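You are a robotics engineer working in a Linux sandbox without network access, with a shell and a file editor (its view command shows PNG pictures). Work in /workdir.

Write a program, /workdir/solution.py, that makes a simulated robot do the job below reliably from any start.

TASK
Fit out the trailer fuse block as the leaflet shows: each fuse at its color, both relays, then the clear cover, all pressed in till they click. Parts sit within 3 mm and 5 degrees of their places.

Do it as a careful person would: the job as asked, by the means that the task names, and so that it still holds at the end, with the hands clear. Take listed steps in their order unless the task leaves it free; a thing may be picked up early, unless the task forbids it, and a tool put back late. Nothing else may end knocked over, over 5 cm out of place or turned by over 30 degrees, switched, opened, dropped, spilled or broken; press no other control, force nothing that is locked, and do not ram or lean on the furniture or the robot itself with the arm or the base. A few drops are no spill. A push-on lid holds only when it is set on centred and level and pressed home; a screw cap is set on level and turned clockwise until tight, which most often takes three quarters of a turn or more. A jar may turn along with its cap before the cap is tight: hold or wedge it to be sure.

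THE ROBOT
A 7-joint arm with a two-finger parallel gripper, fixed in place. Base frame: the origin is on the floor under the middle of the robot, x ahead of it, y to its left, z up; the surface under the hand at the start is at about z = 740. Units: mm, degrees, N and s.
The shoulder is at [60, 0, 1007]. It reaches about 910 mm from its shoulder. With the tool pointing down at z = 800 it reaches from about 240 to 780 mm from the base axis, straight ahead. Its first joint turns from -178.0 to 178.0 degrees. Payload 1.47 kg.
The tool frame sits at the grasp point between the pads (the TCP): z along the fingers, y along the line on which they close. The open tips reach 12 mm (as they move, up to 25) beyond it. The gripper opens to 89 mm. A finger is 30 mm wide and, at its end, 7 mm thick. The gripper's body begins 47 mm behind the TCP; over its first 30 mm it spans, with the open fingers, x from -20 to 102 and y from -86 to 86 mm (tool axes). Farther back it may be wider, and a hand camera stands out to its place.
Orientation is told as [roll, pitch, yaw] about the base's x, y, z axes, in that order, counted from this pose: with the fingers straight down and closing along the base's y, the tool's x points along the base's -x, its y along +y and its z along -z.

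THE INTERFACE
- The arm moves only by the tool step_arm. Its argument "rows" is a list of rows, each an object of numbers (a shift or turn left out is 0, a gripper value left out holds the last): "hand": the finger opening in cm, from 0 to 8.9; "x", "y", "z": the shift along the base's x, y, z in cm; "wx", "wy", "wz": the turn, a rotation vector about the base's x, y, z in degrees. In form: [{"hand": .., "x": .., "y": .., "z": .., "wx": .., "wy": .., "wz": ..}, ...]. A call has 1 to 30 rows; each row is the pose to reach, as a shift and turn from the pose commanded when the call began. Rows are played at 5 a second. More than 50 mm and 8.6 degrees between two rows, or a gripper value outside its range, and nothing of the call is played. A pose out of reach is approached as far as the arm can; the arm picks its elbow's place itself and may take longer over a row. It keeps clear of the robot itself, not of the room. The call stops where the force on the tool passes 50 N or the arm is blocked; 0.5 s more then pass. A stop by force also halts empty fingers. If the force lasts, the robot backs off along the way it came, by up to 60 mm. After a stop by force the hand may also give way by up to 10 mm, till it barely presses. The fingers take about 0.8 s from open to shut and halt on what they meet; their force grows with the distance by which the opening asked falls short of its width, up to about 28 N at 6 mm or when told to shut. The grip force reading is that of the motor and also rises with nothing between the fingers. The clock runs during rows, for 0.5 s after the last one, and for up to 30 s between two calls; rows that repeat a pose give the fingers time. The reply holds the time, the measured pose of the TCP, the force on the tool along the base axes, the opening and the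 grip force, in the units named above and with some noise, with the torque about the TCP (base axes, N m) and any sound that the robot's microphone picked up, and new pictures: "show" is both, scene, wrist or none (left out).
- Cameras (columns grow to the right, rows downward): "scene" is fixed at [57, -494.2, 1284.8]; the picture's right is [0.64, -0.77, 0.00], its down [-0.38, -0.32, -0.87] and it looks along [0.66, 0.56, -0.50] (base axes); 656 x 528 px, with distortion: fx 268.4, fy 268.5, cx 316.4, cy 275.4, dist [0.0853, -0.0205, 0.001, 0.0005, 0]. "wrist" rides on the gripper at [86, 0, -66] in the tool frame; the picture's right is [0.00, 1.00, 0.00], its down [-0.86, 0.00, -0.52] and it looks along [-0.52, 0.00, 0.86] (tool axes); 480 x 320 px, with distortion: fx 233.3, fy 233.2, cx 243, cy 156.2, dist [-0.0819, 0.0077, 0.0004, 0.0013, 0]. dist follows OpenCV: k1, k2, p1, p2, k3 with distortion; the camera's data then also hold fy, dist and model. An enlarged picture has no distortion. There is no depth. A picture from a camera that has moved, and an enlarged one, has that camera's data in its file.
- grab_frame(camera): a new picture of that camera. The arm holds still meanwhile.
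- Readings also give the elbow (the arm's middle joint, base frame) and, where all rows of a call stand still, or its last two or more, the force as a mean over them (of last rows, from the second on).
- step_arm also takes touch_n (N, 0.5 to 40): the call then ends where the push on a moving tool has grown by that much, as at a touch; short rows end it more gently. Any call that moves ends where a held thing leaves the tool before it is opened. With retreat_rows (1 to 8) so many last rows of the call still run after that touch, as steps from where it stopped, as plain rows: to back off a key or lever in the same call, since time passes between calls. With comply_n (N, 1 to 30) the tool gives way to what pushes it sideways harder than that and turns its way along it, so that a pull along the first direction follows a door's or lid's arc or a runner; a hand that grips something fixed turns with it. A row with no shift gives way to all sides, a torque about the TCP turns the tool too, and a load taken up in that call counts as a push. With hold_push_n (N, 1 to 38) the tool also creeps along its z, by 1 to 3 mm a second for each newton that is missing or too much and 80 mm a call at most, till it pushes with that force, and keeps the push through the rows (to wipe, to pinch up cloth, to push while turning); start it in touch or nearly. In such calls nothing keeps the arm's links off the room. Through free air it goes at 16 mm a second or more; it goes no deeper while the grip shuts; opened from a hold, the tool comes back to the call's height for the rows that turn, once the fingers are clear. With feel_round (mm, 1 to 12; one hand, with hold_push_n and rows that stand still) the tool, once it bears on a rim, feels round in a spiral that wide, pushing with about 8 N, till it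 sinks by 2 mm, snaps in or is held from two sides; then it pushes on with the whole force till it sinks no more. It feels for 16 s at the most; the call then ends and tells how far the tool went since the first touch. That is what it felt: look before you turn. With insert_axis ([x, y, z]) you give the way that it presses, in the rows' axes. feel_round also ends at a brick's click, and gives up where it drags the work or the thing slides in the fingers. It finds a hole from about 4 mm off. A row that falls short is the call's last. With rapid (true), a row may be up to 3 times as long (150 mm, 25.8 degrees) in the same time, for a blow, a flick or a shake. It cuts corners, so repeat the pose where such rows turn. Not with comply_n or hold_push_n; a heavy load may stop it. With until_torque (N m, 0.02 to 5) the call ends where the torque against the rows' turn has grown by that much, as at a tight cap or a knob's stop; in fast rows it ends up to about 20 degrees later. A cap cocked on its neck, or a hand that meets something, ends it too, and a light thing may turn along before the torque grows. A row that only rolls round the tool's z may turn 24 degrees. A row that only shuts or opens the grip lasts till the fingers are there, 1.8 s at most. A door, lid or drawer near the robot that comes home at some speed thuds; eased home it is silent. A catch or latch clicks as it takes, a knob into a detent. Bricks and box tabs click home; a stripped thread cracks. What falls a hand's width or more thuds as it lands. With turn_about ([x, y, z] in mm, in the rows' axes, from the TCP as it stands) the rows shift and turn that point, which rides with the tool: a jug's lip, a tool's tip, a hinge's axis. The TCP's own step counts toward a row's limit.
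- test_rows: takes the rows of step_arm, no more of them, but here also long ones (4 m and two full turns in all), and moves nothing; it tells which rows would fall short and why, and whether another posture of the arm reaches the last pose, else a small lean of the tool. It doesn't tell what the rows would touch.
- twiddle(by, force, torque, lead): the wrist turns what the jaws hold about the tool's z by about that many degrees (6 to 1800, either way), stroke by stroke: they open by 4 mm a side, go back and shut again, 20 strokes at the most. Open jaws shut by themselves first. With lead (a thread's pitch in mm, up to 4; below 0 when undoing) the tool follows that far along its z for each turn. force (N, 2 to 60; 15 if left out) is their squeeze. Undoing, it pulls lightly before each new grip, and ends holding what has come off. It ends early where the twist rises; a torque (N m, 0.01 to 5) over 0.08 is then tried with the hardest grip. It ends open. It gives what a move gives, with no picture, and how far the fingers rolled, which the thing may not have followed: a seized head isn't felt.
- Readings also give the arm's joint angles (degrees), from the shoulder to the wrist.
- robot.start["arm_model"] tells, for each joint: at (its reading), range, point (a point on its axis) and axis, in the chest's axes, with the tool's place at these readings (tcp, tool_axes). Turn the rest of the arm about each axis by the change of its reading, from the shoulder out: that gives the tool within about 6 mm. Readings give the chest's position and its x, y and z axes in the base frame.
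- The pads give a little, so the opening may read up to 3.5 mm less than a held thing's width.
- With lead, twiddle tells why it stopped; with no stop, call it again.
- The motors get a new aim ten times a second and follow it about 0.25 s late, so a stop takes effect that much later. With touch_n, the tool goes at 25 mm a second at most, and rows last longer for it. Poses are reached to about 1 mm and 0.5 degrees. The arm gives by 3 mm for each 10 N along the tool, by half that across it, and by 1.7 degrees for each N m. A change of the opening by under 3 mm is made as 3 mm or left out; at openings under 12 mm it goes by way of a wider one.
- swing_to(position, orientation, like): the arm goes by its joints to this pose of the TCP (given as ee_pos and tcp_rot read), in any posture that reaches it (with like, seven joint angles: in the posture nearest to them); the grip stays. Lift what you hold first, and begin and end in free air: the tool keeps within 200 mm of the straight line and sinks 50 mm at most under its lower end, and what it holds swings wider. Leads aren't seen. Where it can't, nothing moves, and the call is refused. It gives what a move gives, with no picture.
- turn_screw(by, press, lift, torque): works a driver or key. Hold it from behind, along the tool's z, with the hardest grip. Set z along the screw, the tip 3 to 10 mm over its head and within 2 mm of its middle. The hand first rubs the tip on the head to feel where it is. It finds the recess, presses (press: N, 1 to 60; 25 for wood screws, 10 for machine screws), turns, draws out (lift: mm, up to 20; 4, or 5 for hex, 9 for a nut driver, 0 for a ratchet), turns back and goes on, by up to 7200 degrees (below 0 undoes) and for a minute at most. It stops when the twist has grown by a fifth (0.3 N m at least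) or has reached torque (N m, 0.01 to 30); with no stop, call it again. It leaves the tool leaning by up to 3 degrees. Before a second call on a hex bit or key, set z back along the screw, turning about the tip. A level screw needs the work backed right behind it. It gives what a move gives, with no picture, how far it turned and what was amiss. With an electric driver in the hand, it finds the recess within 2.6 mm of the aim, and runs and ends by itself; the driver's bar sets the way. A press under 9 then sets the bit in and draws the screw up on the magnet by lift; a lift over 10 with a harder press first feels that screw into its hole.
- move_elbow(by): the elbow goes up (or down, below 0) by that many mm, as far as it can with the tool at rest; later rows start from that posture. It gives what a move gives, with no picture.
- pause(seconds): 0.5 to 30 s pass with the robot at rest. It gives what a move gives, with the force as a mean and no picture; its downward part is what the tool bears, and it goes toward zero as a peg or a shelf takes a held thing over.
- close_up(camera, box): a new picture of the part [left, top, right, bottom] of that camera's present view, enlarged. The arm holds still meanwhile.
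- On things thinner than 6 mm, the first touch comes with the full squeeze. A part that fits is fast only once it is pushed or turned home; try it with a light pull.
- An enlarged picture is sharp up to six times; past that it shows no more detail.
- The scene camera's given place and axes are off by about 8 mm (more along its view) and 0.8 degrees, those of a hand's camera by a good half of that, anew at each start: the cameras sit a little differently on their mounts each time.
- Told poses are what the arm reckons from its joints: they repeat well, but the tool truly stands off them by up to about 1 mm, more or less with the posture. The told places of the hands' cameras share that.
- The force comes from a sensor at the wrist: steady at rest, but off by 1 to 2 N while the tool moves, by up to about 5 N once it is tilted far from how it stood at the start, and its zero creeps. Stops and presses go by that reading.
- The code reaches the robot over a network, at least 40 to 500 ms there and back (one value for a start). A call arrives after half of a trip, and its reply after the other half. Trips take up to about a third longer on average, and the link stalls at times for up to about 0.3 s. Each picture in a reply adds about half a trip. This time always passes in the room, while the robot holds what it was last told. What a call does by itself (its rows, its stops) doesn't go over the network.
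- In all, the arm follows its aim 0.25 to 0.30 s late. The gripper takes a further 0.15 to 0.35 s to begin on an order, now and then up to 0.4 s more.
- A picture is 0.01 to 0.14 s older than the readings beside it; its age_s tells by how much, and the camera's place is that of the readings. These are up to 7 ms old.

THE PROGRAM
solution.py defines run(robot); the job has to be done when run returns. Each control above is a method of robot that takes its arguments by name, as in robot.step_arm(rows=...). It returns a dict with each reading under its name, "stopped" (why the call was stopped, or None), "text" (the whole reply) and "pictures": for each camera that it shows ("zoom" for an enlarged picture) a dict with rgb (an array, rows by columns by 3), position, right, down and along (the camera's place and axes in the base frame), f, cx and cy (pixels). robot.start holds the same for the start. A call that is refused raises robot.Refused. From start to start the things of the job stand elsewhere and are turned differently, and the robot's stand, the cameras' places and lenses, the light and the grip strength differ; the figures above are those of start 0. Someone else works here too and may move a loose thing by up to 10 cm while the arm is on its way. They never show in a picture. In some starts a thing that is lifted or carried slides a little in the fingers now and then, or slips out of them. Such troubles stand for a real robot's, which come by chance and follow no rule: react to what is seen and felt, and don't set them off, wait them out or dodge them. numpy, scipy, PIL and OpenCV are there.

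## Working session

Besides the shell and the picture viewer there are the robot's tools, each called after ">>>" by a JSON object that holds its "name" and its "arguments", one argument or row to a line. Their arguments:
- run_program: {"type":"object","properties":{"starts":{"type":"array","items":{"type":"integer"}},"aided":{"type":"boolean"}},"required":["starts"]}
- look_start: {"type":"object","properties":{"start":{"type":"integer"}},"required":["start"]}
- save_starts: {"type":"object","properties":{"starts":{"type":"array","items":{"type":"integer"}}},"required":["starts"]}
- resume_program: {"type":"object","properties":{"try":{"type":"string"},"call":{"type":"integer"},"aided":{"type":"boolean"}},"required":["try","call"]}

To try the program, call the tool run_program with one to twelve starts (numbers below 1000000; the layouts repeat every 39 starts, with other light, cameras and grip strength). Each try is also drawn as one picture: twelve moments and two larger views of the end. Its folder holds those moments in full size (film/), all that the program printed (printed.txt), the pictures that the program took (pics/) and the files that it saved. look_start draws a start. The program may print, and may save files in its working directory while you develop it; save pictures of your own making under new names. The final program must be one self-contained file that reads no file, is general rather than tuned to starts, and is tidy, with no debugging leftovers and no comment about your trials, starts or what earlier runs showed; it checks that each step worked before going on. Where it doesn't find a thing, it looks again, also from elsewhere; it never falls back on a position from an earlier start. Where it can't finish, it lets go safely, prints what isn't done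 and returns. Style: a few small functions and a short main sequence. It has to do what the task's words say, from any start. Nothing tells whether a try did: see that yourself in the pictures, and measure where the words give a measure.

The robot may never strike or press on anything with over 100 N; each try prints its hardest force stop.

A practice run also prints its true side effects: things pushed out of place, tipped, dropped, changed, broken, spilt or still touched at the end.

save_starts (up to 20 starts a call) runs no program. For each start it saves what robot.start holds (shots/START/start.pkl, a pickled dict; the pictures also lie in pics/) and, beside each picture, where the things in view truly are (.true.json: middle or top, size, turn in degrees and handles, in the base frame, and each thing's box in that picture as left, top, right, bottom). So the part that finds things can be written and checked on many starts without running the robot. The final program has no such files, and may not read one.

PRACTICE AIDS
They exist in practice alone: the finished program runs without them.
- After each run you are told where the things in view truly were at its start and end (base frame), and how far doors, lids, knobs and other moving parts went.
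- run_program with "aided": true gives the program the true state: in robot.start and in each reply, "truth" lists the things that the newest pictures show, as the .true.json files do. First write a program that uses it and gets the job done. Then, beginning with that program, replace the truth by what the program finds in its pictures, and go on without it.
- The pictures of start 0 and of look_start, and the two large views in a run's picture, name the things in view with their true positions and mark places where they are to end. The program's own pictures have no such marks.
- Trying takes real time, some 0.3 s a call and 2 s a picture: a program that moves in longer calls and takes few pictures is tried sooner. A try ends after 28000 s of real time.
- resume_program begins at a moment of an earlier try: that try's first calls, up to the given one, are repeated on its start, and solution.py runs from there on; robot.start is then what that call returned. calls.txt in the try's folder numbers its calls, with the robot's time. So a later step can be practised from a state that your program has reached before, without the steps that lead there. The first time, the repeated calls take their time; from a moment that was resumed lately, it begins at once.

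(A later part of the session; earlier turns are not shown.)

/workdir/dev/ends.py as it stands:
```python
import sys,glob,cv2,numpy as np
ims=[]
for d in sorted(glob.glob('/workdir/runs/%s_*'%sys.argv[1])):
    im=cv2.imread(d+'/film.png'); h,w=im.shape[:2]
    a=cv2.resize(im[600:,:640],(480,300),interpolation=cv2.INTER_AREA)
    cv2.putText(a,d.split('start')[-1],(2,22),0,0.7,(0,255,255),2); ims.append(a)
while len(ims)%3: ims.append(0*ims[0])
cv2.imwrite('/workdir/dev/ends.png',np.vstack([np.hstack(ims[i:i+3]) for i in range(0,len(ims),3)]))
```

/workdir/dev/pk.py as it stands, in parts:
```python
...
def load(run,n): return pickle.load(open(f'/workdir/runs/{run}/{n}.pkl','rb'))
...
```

```bash
cd /workdir; sed -n 1,330p solution.py
```

```text
"""Fits out the trailer fuse block: five fuses, two relays, then the clear cover.

Lengths are in mm, angles in degrees, and poses are 4 x 4 matrices in the base frame.
"""
from contextlib import suppress
from dataclasses import dataclass
from itertools import islice, product

import cv2
import numpy as np
from scipy.optimize import least_squares
from scipy.spatial.transform import Rotation

TABLE = 740.0
X, Y, Z = np.eye(3)
FINGERS_DOWN = np.diag([-1.0, 1.0, -1.0])
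NO_LOAD = np.zeros((0, 4))
RANDOM = np.random.default_rng(0)


class Setback(Exception):
    """A step did not work out; the caller looks again and tries anew."""


class NoWay(Setback):
    """The arm found no way to a posture; another posture may do."""


class Wedged(Setback):
    """A fuse sits so tight that its holder lifts with it."""


# ---------------------------------------------------------------- geometry

def shift(vector):
    """Pose (or poses) of a pure shift."""
    vector = np.asarray(vector, float)
    result = np.tile(np.eye(4), vector.shape[:-1] + (1, 1))
    result[..., :3, 3] = vector
    return result


def pose_of(axes, origin=(0, 0, 0)):
    """Pose (or poses) whose axes are the columns of `axes`."""
    result = shift(np.broadcast_to(origin, np.shape(axes)[:-1]))
    result[..., :3, :3] = axes
    return result


def turn(vector):
    """Pose (or poses) of a pure turn by a rotation vector."""
    return pose_of(Rotation.from_rotvec(vector, degrees=True).as_matrix())


def flat_pose(x, y, z, yaw):
    return shift([x, y, z]) @ turn(yaw * Z)


def carry(pose, points):
    """Points given in the frame of `pose` (or of many poses), in the outer frame."""
    points = np.asarray(points, float)
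    if points.ndim == 1:
        return pose[..., :3, :3] @ points + pose[..., :3, 3]
    return points @ np.swapaxes(pose[..., :3, :3], -1, -2) + pose[..., None, :3, 3]


def inverse(pose):
    return np.linalg.inv(pose)


def turn_between(start, end):
    """Rotation vector that takes the axes of `start` to those of `end`."""
    change = end[..., :3, :3] @ np.swapaxes(start[..., :3, :3], -1, -2)
    return Rotation.from_matrix(change).as_rotvec(degrees=True)


def norm(vectors):
    return np.linalg.norm(vectors, axis=-1)


def unit(vectors):
    return vectors / np.maximum(norm(vectors), 1e-9)[..., None]


def grid(*axes):
    return np.array(list(product(*axes)), float)


@dataclass
class Box:
    pose: np.ndarray
    size: tuple

    def corners(self):
        return carry(self.pose, grid(*[(-0.5, 0.5)] * 3) * self.size)

    def distance(self, points):
        beyond = np.abs((points - self.pose[:3, 3]) @ self.pose[:3, :3]) - np.divide(self.size, 2)
        return norm(np.maximum(beyond, 0)) + np.minimum(beyond.max(-1), 0)


# ---------------------------------------------------------------- the robot's body

ELBOW_STOP = -55
BODY = np.array([[0, 0, -66, 22], [0, 0, -150, 42], [0, 0, -190, 45], [-42, 0, -115, 20],
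                 [88, 0, -76, 22], [62, 0, -110, 22]])


def tip_length(opening):
    """How far the finger tips reach beyond the TCP."""
    return np.interp(opening, [0, 9, 29, 42, 59, 75, 89], [24.3, 25.3, 25.2, 24.2, 21.5, 17.3, 12])


def finger_balls(opening):
    """Points (x, y, z, radius) on both fingers, in the tool frame."""
    half, tip = opening / 2, tip_length(opening)
    across = np.linspace(-15, 15, 7)
    one = np.vstack([grid(across, half + np.array([0, 7]), tip - np.array([0, 8, 16]), [0]),
                     grid(across[::3], half + np.array([0, 12]), tip - np.array([18, 30, 42]), [0])])
    return np.vstack([one, one * [1, -1, 1, 1]])


def hand_balls(opening):
    """Balls (x, y, z, radius) that cover the gripper behind its fingers, and the camera."""
    half, tip = opening / 2, tip_length(opening)
    one = np.array([[0, half + 8, tip - 50, 16], [0, half + 23, tip - 66, 19], [0, 42, -72, 22],
                    [0, 22, -112, 39]])
    return np.vstack([one, one * [1, -1, 1, 1], BODY])


class Kinematics:
    """The arm's chain, for many postures at once."""

    def __init__(self, start):
        model = start["arm_model"]
        chest = shift(start["chest position"])
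        self.zero = np.array(model["at"])
        self.low, self.high = np.array(model["range"]).T
        self.points = carry(chest, model["point"])
        self.axes = unit(np.array(model["axis"]))
        axes = Rotation.from_matrix(np.transpose(model["tool_axes"])).as_matrix()
        self.tool = chest @ pose_of(axes, model["tcp"])
        self.shoulder = self.points[0]

    def forward(self, joints):
        """Tool poses, and each joint's place and axis."""
        link, points, axes = np.tile(np.eye(4), (len(joints), 1, 1)), [], []
        for point, axis, angle in zip(self.points, self.axes, (joints - self.zero).T):
            points.append(carry(link, point))
            axes.append(link[:, :3, :3] @ axis)
            step = turn(angle[:, None] * axis)
            step[:, :3, 3] = point - step[:, :3, :3] @ point
            link = link @ step
        return link @ self.tool, np.stack(points, 1), np.stack(axes, 1)

    def converge(self, goals, joints, steps=25):
        """Postures near `joints` that reach `goals`, and whether each does so within its limits."""
        for _ in range(steps):
            tool, points, axes = self.forward(joints)
            error = np.hstack([goals[:, :3, 3] - tool[:, :3, 3], 200 * np.radians(turn_between(tool, goals))])
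            rates = np.concatenate([np.cross(axes, tool[:, None, :3, 3] - points), 200 * axes], 2)
            damped = np.swapaxes(rates, 1, 2) @ rates + 60 * np.eye(6)
            change = np.degrees(rates @ np.linalg.solve(damped, error[..., None]))[..., 0]
            change[:, :6] *= np.minimum(1, 25 / (np.abs(change[:, :6]).max(1, keepdims=True) + 1e-9))
            joints = (joints + change + 180) % 360 - 180
        inside = ((joints > self.low + 8) & (joints < self.high - 8)).all(1)
        return joints, inside & (norm(error) < 1) & (joints[:, 3] > 34)

    def postures(self, goals):
        """Several postures for each goal, with how awkward each is (infinite if it is no solution)."""
        wrists = (0, 70), (75, 50), (-75, 50), (0, -40)
        seeds = np.array([[-0.5 * q3, 25, q3, 110, *wrist, 0] for q3 in (0, 35, -35) for wrist in wrists])
        reach = carry(goals, -240 * Z) - self.shoulder
        joints = np.tile(seeds, (len(goals), 1))
        joints[:, 0] += np.repeat(np.degrees(np.arctan2(reach[:, 1], reach[:, 0])), len(seeds))
        goals = np.repeat(goals, len(seeds), 0)
        tool = self.forward(joints)[0]
        across = np.einsum("ni,nij->nj", goals[:, :3, 0], tool[:, :3, :2])
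        joints[:, 6] = np.degrees(np.arctan2(across[:, 1], across[:, 0]))
        joints, solved = self.converge(goals, joints)
        beyond = np.abs(joints - [0, 25, 0, 100, 0, 40, 0]) - [90, 50, 0, 50, 60, 75, 140]
        cost = np.maximum(beyond, 0) @ [1, 4, 0.5, 2, 0.5, 2, 1.5]
        return joints.reshape(-1, len(seeds), 7), np.where(solved, cost, np.inf).reshape(-1, len(seeds))


class Room:
    """What the robot has to keep clear of: the table top, named boxes, and a map of low clutter."""

    MAP, MAP_SIZE = shift([500, 0, TABLE + 20]), (1400, 2200)
    WOOD, PARTS = 21, 48

    def __init__(self):
        self.boxes = {"robot": Box(shift([-100, 0, 900]), (500, 260, 500)),
                      "mast": Box(shift([-350, 0, 1200]), (440, 300, 1200))}
        self.heights = np.full(self.MAP_SIZE, self.WOOD, np.uint8)
        self.gaps = {self.WOOD: np.zeros(self.MAP_SIZE)}

    def cells(self, points):
        cells = points[..., :2] - self.MAP[:2, 3] + np.divide(self.MAP_SIZE, 2)
        return np.clip(cells, 0, np.subtract(self.MAP_SIZE, 1)).astype(np.int32)

    def note(self, heights, boxes=()):
        """Takes a newer map of the clutter's heights, with 255 where it shows nothing; `boxes` stand for themselves."""
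        self.heights = np.where(heights == 255, self.heights, heights)
        for box in boxes:
            cv2.fillConvexPoly(self.heights, cv2.convexHull(self.cells(box.corners())[:, ::-1].copy()), 0)
        self.gaps = {level: cv2.distanceTransform((self.heights < level).astype(np.uint8), cv2.DIST_L2, 5)
                     for level in (self.WOOD, self.PARTS)}

    def clearance(self, centres, radii, ignore=()):
        """Smallest gap between a set of balls (or each of many sets) and the room."""
        above = centres[..., 2] - TABLE
        gap = np.full_like(above, 500) if "table" in ignore else above
        rows, columns = np.moveaxis(self.cells(centres), -1, 0)
        for level, gaps in self.gaps.items():
            gap = np.minimum(gap, np.hypot(gaps[rows, columns], np.maximum(above - level, 0)))
        for name, box in self.boxes.items():
            if name not in ignore:
                gap = np.minimum(gap, box.distance(centres))
        return (gap - radii).min(-1)


class Arm:
    """Moves the robot and keeps its latest readings."""

    def __init__(self, robot, room):
        self.robot, self.room, self.chain = robot, room, Kinematics(robot.start)
        self.reply = robot.start
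        self.aim = self.pose
        self.load, self.refused, self.clicked = NO_LOAD, [], False

    @property
    def pose(self):
        axes = Rotation.from_euler("xyz", self.reply["tcp_rot"], degrees=True).as_matrix()
        return pose_of(axes @ FINGERS_DOWN, self.reply["ee_pos"])

    @property
    def joints(self):
        return np.array(self.reply["joint angles"], float)

    @property
    def opening(self):
        return self.reply["grip_width"]

    def link_clearance(self, points):
        """Gap round the elbow, forearm and wrist, given the joints' places."""
        forearm = points[:, 3, None] + np.linspace(0, 1, 5)[:, None] * (points[:, 5] - points[:, 3])[:, None]
        gap = self.room.clearance(np.concatenate([forearm, points[:, 6:]], 1), 55, ignore=("robot",))
        return np.minimum(gap, points[:, 3, 0] - ELBOW_STOP)

    def clearance(self, joints):
        """Gap between the room and the arm, with its hand and load, for each posture."""
        tool, points, _ = self.chain.forward(joints)
        tips = grid([0], np.array([-1, 1]) * (self.opening / 2 + 3), [tip_length(self.opening) - 10], [18])
        balls = np.vstack([tips, hand_balls(self.opening), self.load])
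        gap = np.minimum(self.room.clearance(carry(tool, balls[:, :3]), balls[:, 3]), self.link_clearance(points))
        for posture in self.refused:
            if np.abs(self.joints - posture).max() > 8:
                gap[np.abs(joints - posture).max(1) < 8] = -np.inf
        return gap

    def approaches(self, goals, rise):
        """For each goal: a posture at `rise` from it that leads straight to it, and how awkward that is."""
        joints, costs = self.chain.postures(goals)
        ends = joints.reshape(-1, 7)
        starts, solved = self.chain.converge(np.repeat(shift(rise) @ goals, joints.shape[1], 0), ends, steps=8)
        solved &= (np.abs(starts - ends).max(1) < 30) & (self.link_clearance(self.chain.forward(ends)[1]) > 8)
        solved &= self.clearance(starts) > -np.inf
        costs = np.where(solved.reshape(costs.shape), costs + 0.05 * norm(joints - self.joints), np.inf)
        return starts.reshape(joints.shape)[np.arange(len(goals)), costs.argmin(1)], costs.min(1)

    def route(self, goal):
        """Postures along a short, free way to the posture `goal`; None if none is found."""
        ends, along = np.array([self.joints, goal]), np.linspace(0, 1, 25)[:, None]
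        first, last = np.maximum(self.clearance(ends), -100) - 3
        margin = np.minimum(30, np.minimum(first + 150 * along, last + 150 * (1 - along)))[:, 0]
        straight = ends[0] + along * (ends[1] - ends[0])
        bows = np.hstack([np.sin(np.pi * along), 0.4 * np.sin(2 * np.pi * along)])
        bend, shortest, way = np.zeros((2, 7)), np.inf, None
        for spread in (0, 8, 16, 12, 8, 6, 25, 16, 12, 8, 5):
            bends = bend + RANDOM.normal(0, spread, (100 if spread else 1, 2, 7))
            ways = straight + bows @ bends
            tool = self.chain.forward(ways.reshape(-1, 7))[0][:, :3, 3].reshape(len(ways), -1, 3)
            faults = (margin - self.clearance(ways.reshape(-1, 7)).reshape(len(ways), -1)).clip(0, 300).sum(1)
            faults += np.maximum(self.chain.low - 2 - ways, ways - self.chain.high - 2).clip(0).sum((1, 2))
            lengths = norm(np.diff(tool, axis=1)).sum(1) + norm(np.diff(ways, axis=1)).sum(1)
            bend = bends[np.argsort(lengths + 5 * faults)[:4]].mean(0)
            lengths[faults > 0] = np.inf
            if lengths.min() < shortest:
                shortest, way = lengths.min(), ways[lengths.argmin()]
            if way is not None and spread in (0, 6, 5):
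                legs = int(max(np.abs(ends[1] - ends[0]) / [30, 30, 40, 30, 50, 50, 120])) + (4 if spread else 1)
                return way[np.linspace(0, 24, legs + 1).round().astype(int)[1:]]
        return None

    def swing(self, pose, posture):
        """Goes by the joints to a pose near by; tells whether the robot accepted that."""
        angles = Rotation.from_matrix(pose[:3, :3] @ FINGERS_DOWN).as_euler("xyz", degrees=True)
        try:
            self.reply = self.robot.swing_to(position=pose[:3, 3].tolist(), orientation=angles.tolist(),
                                             like=posture.tolist())
        except self.robot.Refused:
            self.refused.append(posture)
            return False
        self.aim = self.pose if self.reply["stopped"] else pose
        if self.reply["stopped"]:
            raise Setback(self.reply["stopped"])
        return True

    def travel(self, goal, joints):
        """Goes through free air to the pose `goal`, in the posture `joints`."""
        for _ in range(3):
            way = self.route(joints)
            if way is not None and all(map(self.swing, [*self.chain.forward(way)[0][:-1], goal], way)):
                return
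        raise NoWay("no free way found")

    def play(self, steps, **options):
        """Plays rows of shift and turn, and listens for a click."""
        rows = [dict(zip(("x", "y", "z", "wx", "wy", "wz"), row.tolist())) for row in steps / np.repeat([10, 1], 3)]
        self.reply = self.robot.step_arm(rows=rows, **options)
        self.clicked |= "heard: snap" in self.reply["text"]

    def move(self, goal, step=40.0, **options):
        """Goes straight to the pose `goal`; tells whether the move was stopped."""
        offset, spin = goal[:3, 3] - self.aim[:3, 3], turn_between(self.aim, goal)
        count = int(np.clip(np.ceil(max(norm(offset) / step, norm(spin) / 7)), 1, 29))
        self.play(np.minimum(np.arange(1, count + 2) / count, 1)[:, None] * np.r_[offset, spin], **options)
        if "row's line" in self.reply["text"]:
            share = np.clip((self.pose - self.aim)[:3, 3] @ offset / (offset @ offset + 1e-9), 0, 1)
```

```bash
cd /workdir; cmp solution.py dev/solution_067.py && echo same; python dev/ends.py 068; ls shots | head -50 | tr '\n' ' '; python - <<'E'
import json,glob
for s in (37,26):
    for f in glob.glob(f'/workdir/shots/{s}/pics/*.true.json'):
        d=json.load(open(f))
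        d=d if isinstance(d,list) else d.get('things',d)
        for t in d:
            if 'holder' in str(t.get('name','')) or 'purple' in str(t.get('name','')): print(s,f.split('/')[-1],t)
E
```

```text
same
0 1 10 11 12 13 14 15 16 17 18 19 2 20 21 22 23 238 24 25 26 27 28 29 3 30 31 32 33 34 35 36 37 38 4 5 6 7 8 9 37 000_wrist.true.json {'name': 'purple fuse', 'centre': [640.0, 118.0, 765.0], 'size': [9.0, 29.0, 34.0], 'yaw': -90.0, 'tilt': 0, 'foot_top_z': [747.0, 782.0], 'box': [276, 186, 283, 203]}
37 000_wrist.true.json {'name': 'fuse holder', 'centre': [640.0, 100.0, 750.0], 'size': [220.0, 70.0, 20.0], 'yaw': -90.0, 'tilt': 0, 'foot_top_z': [740.0, 760.0], 'box': [217, 171, 325, 203]}
37 000_scene.true.json {'name': 'purple fuse', 'centre': [640.0, 118.0, 765.0], 'size': [9.0, 29.0, 34.0], 'yaw': -90.0, 'tilt': 0, 'foot_top_z': [747.0, 782.0], 'box': [260, 325, 266, 332]}
37 000_scene.true.json {'name': 'fuse holder', 'centre': [640.0, 100.0, 750.0], 'size': [220.0, 70.0, 20.0], 'yaw': -90.0, 'tilt': 0, 'foot_top_z': [740.0, 760.0], 'box': [244, 320, 289, 349]}
26 000_wrist.true.json {'name': 'purple fuse', 'centre': [540.0, 218.0, 765.0], 'size': [9.0, 29.0, 34.0], 'yaw': -90.0, 'tilt': 0, 'foot_top_z': [747.0, 782.0], 'box': [251, 113, 256, 132]}
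26 000_wrist.true.json {'name': 'fuse holder', 'centre': [540.0, 200.0, 750.0], 'size': [220.0, 70.0, 20.0], 'yaw': -90.0, 'tilt': 0, 'foot_top_z': [740.0, 760.0], 'box': [181, 98, 306, 138]}
26 000_scene.true.json {'name': 'purple fuse', 'centre': [540.0, 218.0, 765.0], 'size': [9.0, 29.0, 34.0], 'yaw': -90.0, 'tilt': 0, 'foot_top_z': [747.0, 782.0], 'box': [156, 288, 169, 299]}
26 000_scene.true.json {'name': 'fuse holder', 'centre': [540.0, 200.0, 750.0], 'size': [220.0, 70.0, 20.0], 'yaw': -90.0, 'tilt': 0, 'foot_top_z': [740.0, 760.0], 'box': [133, 282, 204, 323]}
```

View /workdir/dev/ends.png

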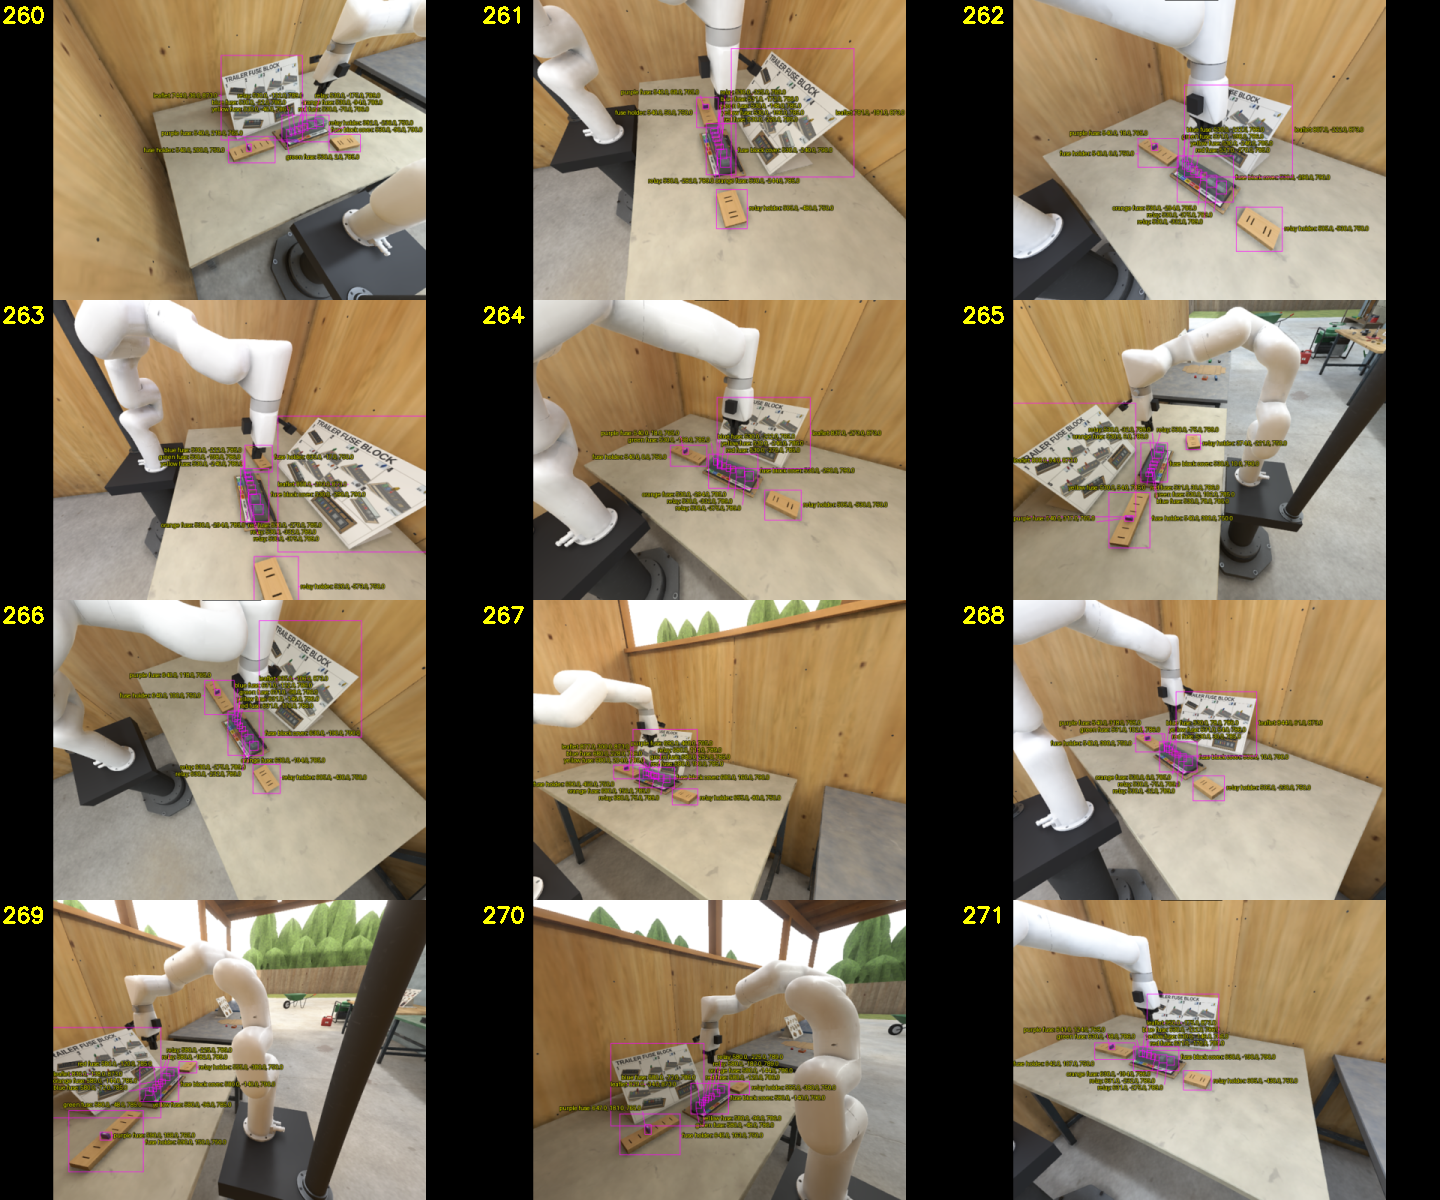

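```bash
cd /workdir; grep -nE '#|open\(|pickle|truth|debug|json|import ' solution.py; echo; grep -niE 'trial|earlier run|start [0-9]|layout|practice|aided' solution.py; grep -n 'print(' solution.py
```

```text
5:from contextlib import suppress
6:from dataclasses import dataclass
7:from itertools import islice, product
9:import cv2
10:import numpy as np
11:from scipy.optimize import least_squares
12:from scipy.spatial.transform import Rotation
33:# ---------------------------------------------------------------- geometry
102:# ---------------------------------------------------------------- the robot's body
355:# ---------------------------------------------------------------- the hand camera
449:# ---------------------------------------------------------------- finding the block
450:# The block's frame lies on the table under the middle of its row of sockets:
451:# x points away from the label, y along the row toward the first fuse.
493:# ---------------------------------------------------------------- colours
494:# A tint is (red against blue, green against both) on a log scale, counted from the table's.
619:# ---------------------------------------------------------------- fitting shapes to pictures
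719:# ---------------------------------------------------------------- finding the loose things
803:# ---------------------------------------------------------------- planning grasps
962:# ---------------------------------------------------------------- the job

1413:            print(f"Looking again: {setback}")
1449:            print(f"{part.name}: {setback}")
1458:        print("Not done: nothing is fitted, as the fuse block was not found.")
1463:    print("Not done: " + ", ".join(part.name for part in parts) if parts else "The fuse block is fitted out.")
```

>>> {"name": "run_program", "arguments": {
  "starts": [272,273,274,275,276,277,278,279]
}}

```text
start 272: the program ran to its end; ended at 1199 s after 634 calls; force stops 1, the hardest at 51 N; side effects: none; picture: runs/069_start272/film.png
truly, at the start (base frame, mm): red fuse middle [457.0, 348.0, 744.0], turned 115.0 degrees; yellow fuse middle [561.0, 300.0, 744.0], turned 127.0 degrees; green fuse middle [434.0, 135.0, 744.0], turned 54.0 degrees; orange fuse middle [625.0, 132.0, 744.0], turned -118.0 degrees; blue fuse middle [404.0, 53.0, 744.0], turned -44.0 degrees; relay middle [588.0, -383.0, 752.0], turned 80.0 degrees; relay middle [393.0, -446.0, 752.0], turned 81.0 degrees; fuse block cover middle [666.0, -530.0, 765.0], turned 34.0 degrees; purple fuse middle [540.0, 168.0, 765.0], turned -90.0 degrees; fuse holder middle [540.0, 150.0, 750.0], turned -90.0 degrees; leaflet middle [774.0, -23.0, 873.0], turned -93.0 degrees; relay holder middle [505.0, -380.0, 750.0], turned -90.0 degrees
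truly, at the end (base frame, mm): red fuse middle [531.0, -120.0, 786.0], turned -90.0 degrees; yellow fuse middle [530.0, -96.0, 785.0], turned -90.0 degrees; green fuse middle [530.0, -48.0, 786.0], turned 90.0 degrees; orange fuse middle [530.0, -144.0, 785.0], turned -90.0 degrees; blue fuse middle [530.0, -72.0, 785.0], turned -90.0 degrees; relay middle [530.0, -182.0, 789.0], turned -90.0 degrees; relay middle [530.0, -225.0, 789.0], turned -90.0 degrees; fuse block cover middle [530.0, -140.0, 790.0], turned -90.0 degrees; leaflet middle [774.0, -23.0, 873.0], turned -93.0 degrees; relay holder middle [505.0, -380.0, 750.0], turned -90.0 degrees; fuse holder middle [540.0, 150.0, 750.0], turned -90.0 degrees; purple fuse middle [540.0, 168.0, 765.0], turned -90.0 degrees
The fuse block is fitted out.

start 273: the program ran to its end; ended at 852 s after 508 calls; force stops 1, the hardest at 50 N; side effects: none; picture: runs/069_start273/film.png
truly, at the start (base frame, mm): red fuse middle [463.0, 339.0, 744.0], turned -7.0 degrees; yellow fuse middle [382.0, 258.0, 744.0], turned -37.0 degrees; green fuse middle [460.0, 55.0, 744.0], turned 67.0 degrees; orange fuse middle [612.0, 119.0, 744.0], turned 119.0 degrees; blue fuse middle [310.0, 20.0, 744.0], turned 44.0 degrees; relay middle [342.0, -186.0, 752.0], turned -71.0 degrees; relay middle [404.0, -367.0, 752.0], turned -171.0 degrees; fuse block cover middle [650.0, -481.0, 765.0], turned 73.0 degrees; relay holder middle [505.0, -380.0, 750.0], turned -90.0 degrees
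truly, at the end (base frame, mm): red fuse middle [530.0, -120.0, 786.0], turned -90.0 degrees; yellow fuse middle [530.0, -96.0, 785.0], turned -90.0 degrees; green fuse middle [530.0, -48.0, 785.0], turned 90.0 degrees; orange fuse middle [530.0, -144.0, 786.0], turned -90.0 degrees; blue fuse middle [530.0, -72.0, 785.0], turned -90.0 degrees; relay middle [531.0, -225.0, 789.0], turned -90.0 degrees; relay middle [530.0, -182.0, 789.0], turned -90.0 degrees; fuse block cover middle [530.0, -140.0, 790.0], turned 90.0 degrees; relay holder middle [505.0, -380.0, 750.0], turned -90.0 degrees; leaflet middle [824.0, -46.0, 873.0], turned -106.0 degrees; fuse holder middle [555.0, 156.0, 750.0], turned -81.0 degrees; purple fuse middle [552.0, 173.0, 765.0], turned -81.0 degrees
The fuse block is fitted out.

start 274: the program ran to its end; ended at 1267 s after 699 calls; force stops 1, the hardest at 50 N; side effects: none; picture: runs/069_start274/film.png
truly, at the start (base frame, mm): red fuse middle [602.0, 180.0, 744.0], turned 12.0 degrees; yellow fuse middle [703.0, 27.0, 744.0], turned -166.0 degrees; green fuse middle [705.0, -49.0, 744.0], turned 40.0 degrees; orange fuse middle [456.0, -117.0, 744.0], turned 122.0 degrees; blue fuse middle [591.0, -86.0, 749.0], turned 143.0 degrees; relay middle [371.0, -381.0, 752.0], turned -63.0 degrees; relay middle [433.0, -426.0, 752.0], turned -101.0 degrees; fuse block cover middle [664.0, -518.0, 765.0], turned -90.0 degrees; relay holder middle [555.0, -480.0, 750.0], turned -90.0 degrees
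truly, at the end (base frame, mm): red fuse middle [580.0, -220.0, 786.0], turned -90.0 degrees; yellow fuse middle [580.0, -196.0, 786.0], turned -90.0 degrees; green fuse middle [580.0, -148.0, 785.0], turned -90.0 degrees; orange fuse middle [581.0, -244.0, 785.0], turned -90.0 degrees; blue fuse middle [580.0, -172.0, 785.0], turned -90.0 degrees; relay middle [580.0, -325.0, 789.0], turned 90.0 degrees; relay middle [580.0, -282.0, 789.0], turned -90.0 degrees; fuse block cover middle [580.0, -240.0, 790.0], turned -90.0 degrees; relay holder middle [555.0, -480.0, 750.0], turned -90.0 degrees; leaflet middle [891.0, -113.0, 873.0], turned -89.0 degrees; fuse holder middle [589.0, 52.0, 750.0], turned -91.0 degrees; purple fuse middle [590.0, 70.0, 765.0], turned -91.0 degrees
cover: it does not go in
cover: stopped in row 12: the held thing left the tool; the commanded pose is now the measured one
The fuse block is fitted out.

start 275: the program ran to its end; ended at 1159 s after 594 calls; force stops 0; side effects: none; picture: runs/069_start275/film.png
truly, at the start (base frame, mm): red fuse middle [516.0, 122.0, 744.0], turned 171.0 degrees; yellow fuse middle [360.0, 137.0, 744.0], turned -125.0 degrees; green fuse middle [659.0, 102.0, 744.0], turned -101.0 degrees; orange fuse middle [434.0, 72.0, 744.0], turned 90.0 degrees; blue fuse middle [517.0, 21.0, 744.0], turned 94.0 degrees; relay middle [544.0, -310.0, 752.0], turned 166.0 degrees; relay middle [514.0, -407.0, 752.0], turned 86.0 degrees; fuse block cover middle [651.0, -360.0, 765.0], turned -101.0 degrees; relay holder middle [454.0, -393.0, 750.0], turned -90.0 degrees; fuse holder middle [643.0, 174.0, 750.0], turned -126.0 degrees; purple fuse middle [653.0, 188.0, 765.0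], turned -126.0 degrees
truly, at the end (base frame, mm): red fuse middle [530.0, -120.0, 785.0], turned -90.0 degrees; yellow fuse middle [530.0, -96.0, 785.0], turned -90.0 degrees; green fuse middle [530.0, -48.0, 785.0], turned -90.0 degrees; orange fuse middle [530.0, -144.0, 786.0], turned -90.0 degrees; blue fuse middle [531.0, -72.0, 786.0], turned -90.0 degrees; relay middle [530.0, -182.0, 789.0], turned -90.0 degrees; relay middle [530.0, -225.0, 789.0], turned -90.0 degrees; fuse block cover middle [530.0, -140.0, 790.0], turned -90.0 degrees; leaflet middle [836.0, -173.0, 873.0], turned -87.0 degrees; relay holder middle [454.0, -393.0, 750.0], turned -90.0 degrees; fuse holder middle [643.0, 174.0, 750.0], turned -126.0 degrees; purple fuse middle [653.0, 188.0, 765.0], turned -126.0 degrees
The fuse block is fitted out.

start 276: the program ran to its end; ended at 1176 s after 589 calls; force stops 1, the hardest at 50 N; side effects: none; picture: runs/069_start276/film.png
truly, at the start (base frame, mm): red fuse middle [500.0, 321.0, 744.0], turned 176.0 degrees; yellow fuse middle [716.0, 263.0, 744.0], turned -79.0 degrees; green fuse middle [425.0, 64.0, 744.0], turned 134.0 degrees; orange fuse middle [514.0, 88.0, 744.0], turned 130.0 degrees; blue fuse middle [645.0, 114.0, 765.0], turned 85.0 degrees; relay middle [435.0, -220.0, 752.0], turned 130.0 degrees; relay middle [387.0, -365.0, 752.0], turned -26.0 degrees; fuse block cover middle [655.0, -448.0, 765.0], turned -83.0 degrees; purple fuse middle [608.0, 150.0, 765.0], turned -95.0 degrees; fuse holder middle [606.0, 133.0, 750.0], turned -95.0 degrees
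truly, at the end (base frame, mm): red fuse middle [581.0, -120.0, 786.0], turned -90.0 degrees; yellow fuse middle [580.0, -96.0, 785.0], turned -90.0 degrees; green fuse middle [580.0, -48.0, 785.0], turned 90.0 degrees; orange fuse middle [580.0, -144.0, 786.0], turned -90.0 degrees; blue fuse middle [580.0, -72.0, 786.0], turned 90.0 degrees; relay middle [580.0, -225.0, 789.0], turned -90.0 degrees; relay middle [580.0, -182.0, 789.0], turned -90.0 degrees; fuse block cover middle [580.0, -140.0, 790.0], turned -90.0 degrees; leaflet middle [838.0, -23.0, 873.0], turned -108.0 degrees; relay holder middle [555.0, -380.0, 750.0], turned -90.0 degrees; fuse holder middle [606.0, 132.0, 750.0], turned -97.0 degrees; purple fuse middle [608.0, 149.0, 765.0], turned -97.0 degrees
The fuse block is fitted out.

start 277: the program ran to its end; ended at 1183 s after 589 calls; force stops 2, the hardest at 58 N; side effects: none; picture: runs/069_start277/film.png
truly, at the start (base frame, mm): red fuse middle [629.0, 199.0, 744.0], turned -3.0 degrees; yellow fuse middle [345.0, 61.0, 744.0], turned 91.0 degrees; green fuse middle [351.0, -85.0, 744.0], turned -11.0 degrees; orange fuse middle [379.0, -5.0, 744.0], turned -157.0 degrees; blue fuse middle [644.0, -80.0, 744.0], turned -155.0 degrees; relay middle [367.0, -344.0, 752.0], turned 96.0 degrees; relay middle [505.0, -506.0, 768.0], turned -90.0 degrees; fuse block cover middle [617.0, -580.0, 765.0], turned -102.0 degrees; purple fuse middle [540.0, 68.0, 765.0], turned -90.0 degrees; fuse holder middle [540.0, 50.0, 750.0], turned -90.0 degrees
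truly, at the end (base frame, mm): red fuse middle [530.0, -220.0, 786.0], turned -90.0 degrees; yellow fuse middle [531.0, -196.0, 786.0], turned -90.0 degrees; green fuse middle [531.0, -148.0, 786.0], turned -90.0 degrees; orange fuse middle [530.0, -244.0, 785.0], turned -90.0 degrees; blue fuse middle [530.0, -172.0, 785.0], turned -90.0 degrees; relay middle [530.0, -325.0, 789.0], turned 90.0 degrees; relay middle [530.0, -282.0, 789.0], turned -90.0 degrees; fuse block cover middle [530.0, -240.0, 790.0], turned -90.0 degrees; relay holder middle [505.0, -480.0, 750.0], turned -90.0 degrees; leaflet middle [846.0, -297.0, 873.0], turned -109.0 degrees; fuse holder middle [540.0, 50.0, 750.0], turned -90.0 degrees; purple fuse middle [540.0, 68.0, 765.0], turned -90.0 degrees
The fuse block is fitted out.

start 278: the program ran to its end; ended at 1251 s after 671 calls; force stops 3, the hardest at 54 N; side effects: none; picture: runs/069_start278/film.png
truly, at the start (base frame, mm): red fuse middle [421.0, 288.0, 744.0], turned 155.0 degrees; yellow fuse middle [769.0, 306.0, 744.0], turned -97.0 degrees; green fuse middle [520.0, 197.0, 744.0], turned 77.0 degrees; orange fuse middle [537.0, 118.0, 744.0], turned -11.0 degrees; blue fuse middle [646.0, 152.0, 744.0], turned 180.0 degrees; relay middle [647.0, -221.0, 752.0], turned -176.0 degrees; relay middle [541.0, -375.0, 752.0], turned -10.0 degrees; fuse block cover middle [788.0, -347.0, 765.0], turned 67.0 degrees; purple fuse middle [590.0, 268.0, 765.0], turned -90.0 degrees; fuse holder middle [590.0, 250.0, 750.0], turned -90.0 degrees
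truly, at the end (base frame, mm): red fuse middle [580.0, -20.0, 786.0], turned -90.0 degrees; yellow fuse middle [580.0, 4.0, 785.0], turned -90.0 degrees; green fuse middle [580.0, 52.0, 785.0], turned 90.0 degrees; orange fuse middle [580.0, -44.0, 785.0], turned -90.0 degrees; blue fuse middle [581.0, 28.0, 786.0], turned -90.0 degrees; relay middle [580.0, -82.0, 789.0], turned -90.0 degrees; relay middle [580.0, -125.0, 789.0], turned -90.0 degrees; fuse block cover middle [580.0, -40.0, 790.0], turned 90.0 degrees; leaflet middle [786.0, 18.0, 873.0], turned -90.0 degrees; relay holder middle [555.0, -280.0, 750.0], turned -90.0 degrees; fuse holder middle [590.0, 250.0, 750.0], turned -90.0 degrees; purple fuse middle [590.0, 268.0, 765.0], turned -90.0 degrees
blue fuse: the held thing left the tool; the commanded pose is now the measured one
The fuse block is fitted out.

start 279: the program ran to its end; ended at 955 s after 581 calls; force stops 0; side effects: none; picture: runs/069_start279/film.png
truly, at the start (base frame, mm): red fuse middle [270.0, 449.0, 744.0], turned 75.0 degrees; yellow fuse middle [184.0, 593.0, 744.0], turned -6.0 degrees; green fuse middle [301.0, 392.0, 744.0], turned -40.0 degrees; orange fuse middle [362.0, 330.0, 744.0], turned -115.0 degrees; blue fuse middle [372.0, 518.0, 744.0], turned -20.0 degrees; relay middle [568.0, 243.0, 752.0], turned -124.0 degrees; relay middle [533.0, 127.0, 752.0], turned 179.0 degrees; fuse block cover middle [865.0, 200.0, 765.0], turned -52.0 degrees
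truly, at the end (base frame, mm): red fuse middle [566.0, 396.0, 785.0], turned -45.0 degrees; yellow fuse middle [549.0, 413.0, 786.0], turned -45.0 degrees; green fuse middle [515.0, 447.0, 785.0], turned 135.0 degrees; orange fuse middle [583.0, 379.0, 785.0], turned -45.0 degrees; blue fuse middle [532.0, 430.0, 785.0], turned -45.0 degrees; relay middle [640.0, 322.0, 789.0], turned -45.0 degrees; relay middle [610.0, 353.0, 789.0], turned 135.0 degrees; fuse block cover middle [580.0, 382.0, 790.0], turned 135.0 degrees; relay holder middle [732.0, 194.0, 750.0], turned -45.0 degrees; leaflet middle [824.0, 576.0, 873.0], turned -59.0 degrees; fuse holder middle [382.0, 594.0, 750.0], turned -45.0 degrees; purple fuse middle [369.0, 606.0, 765.0], turned -45.0 degrees
The fuse block is fitted out.
```

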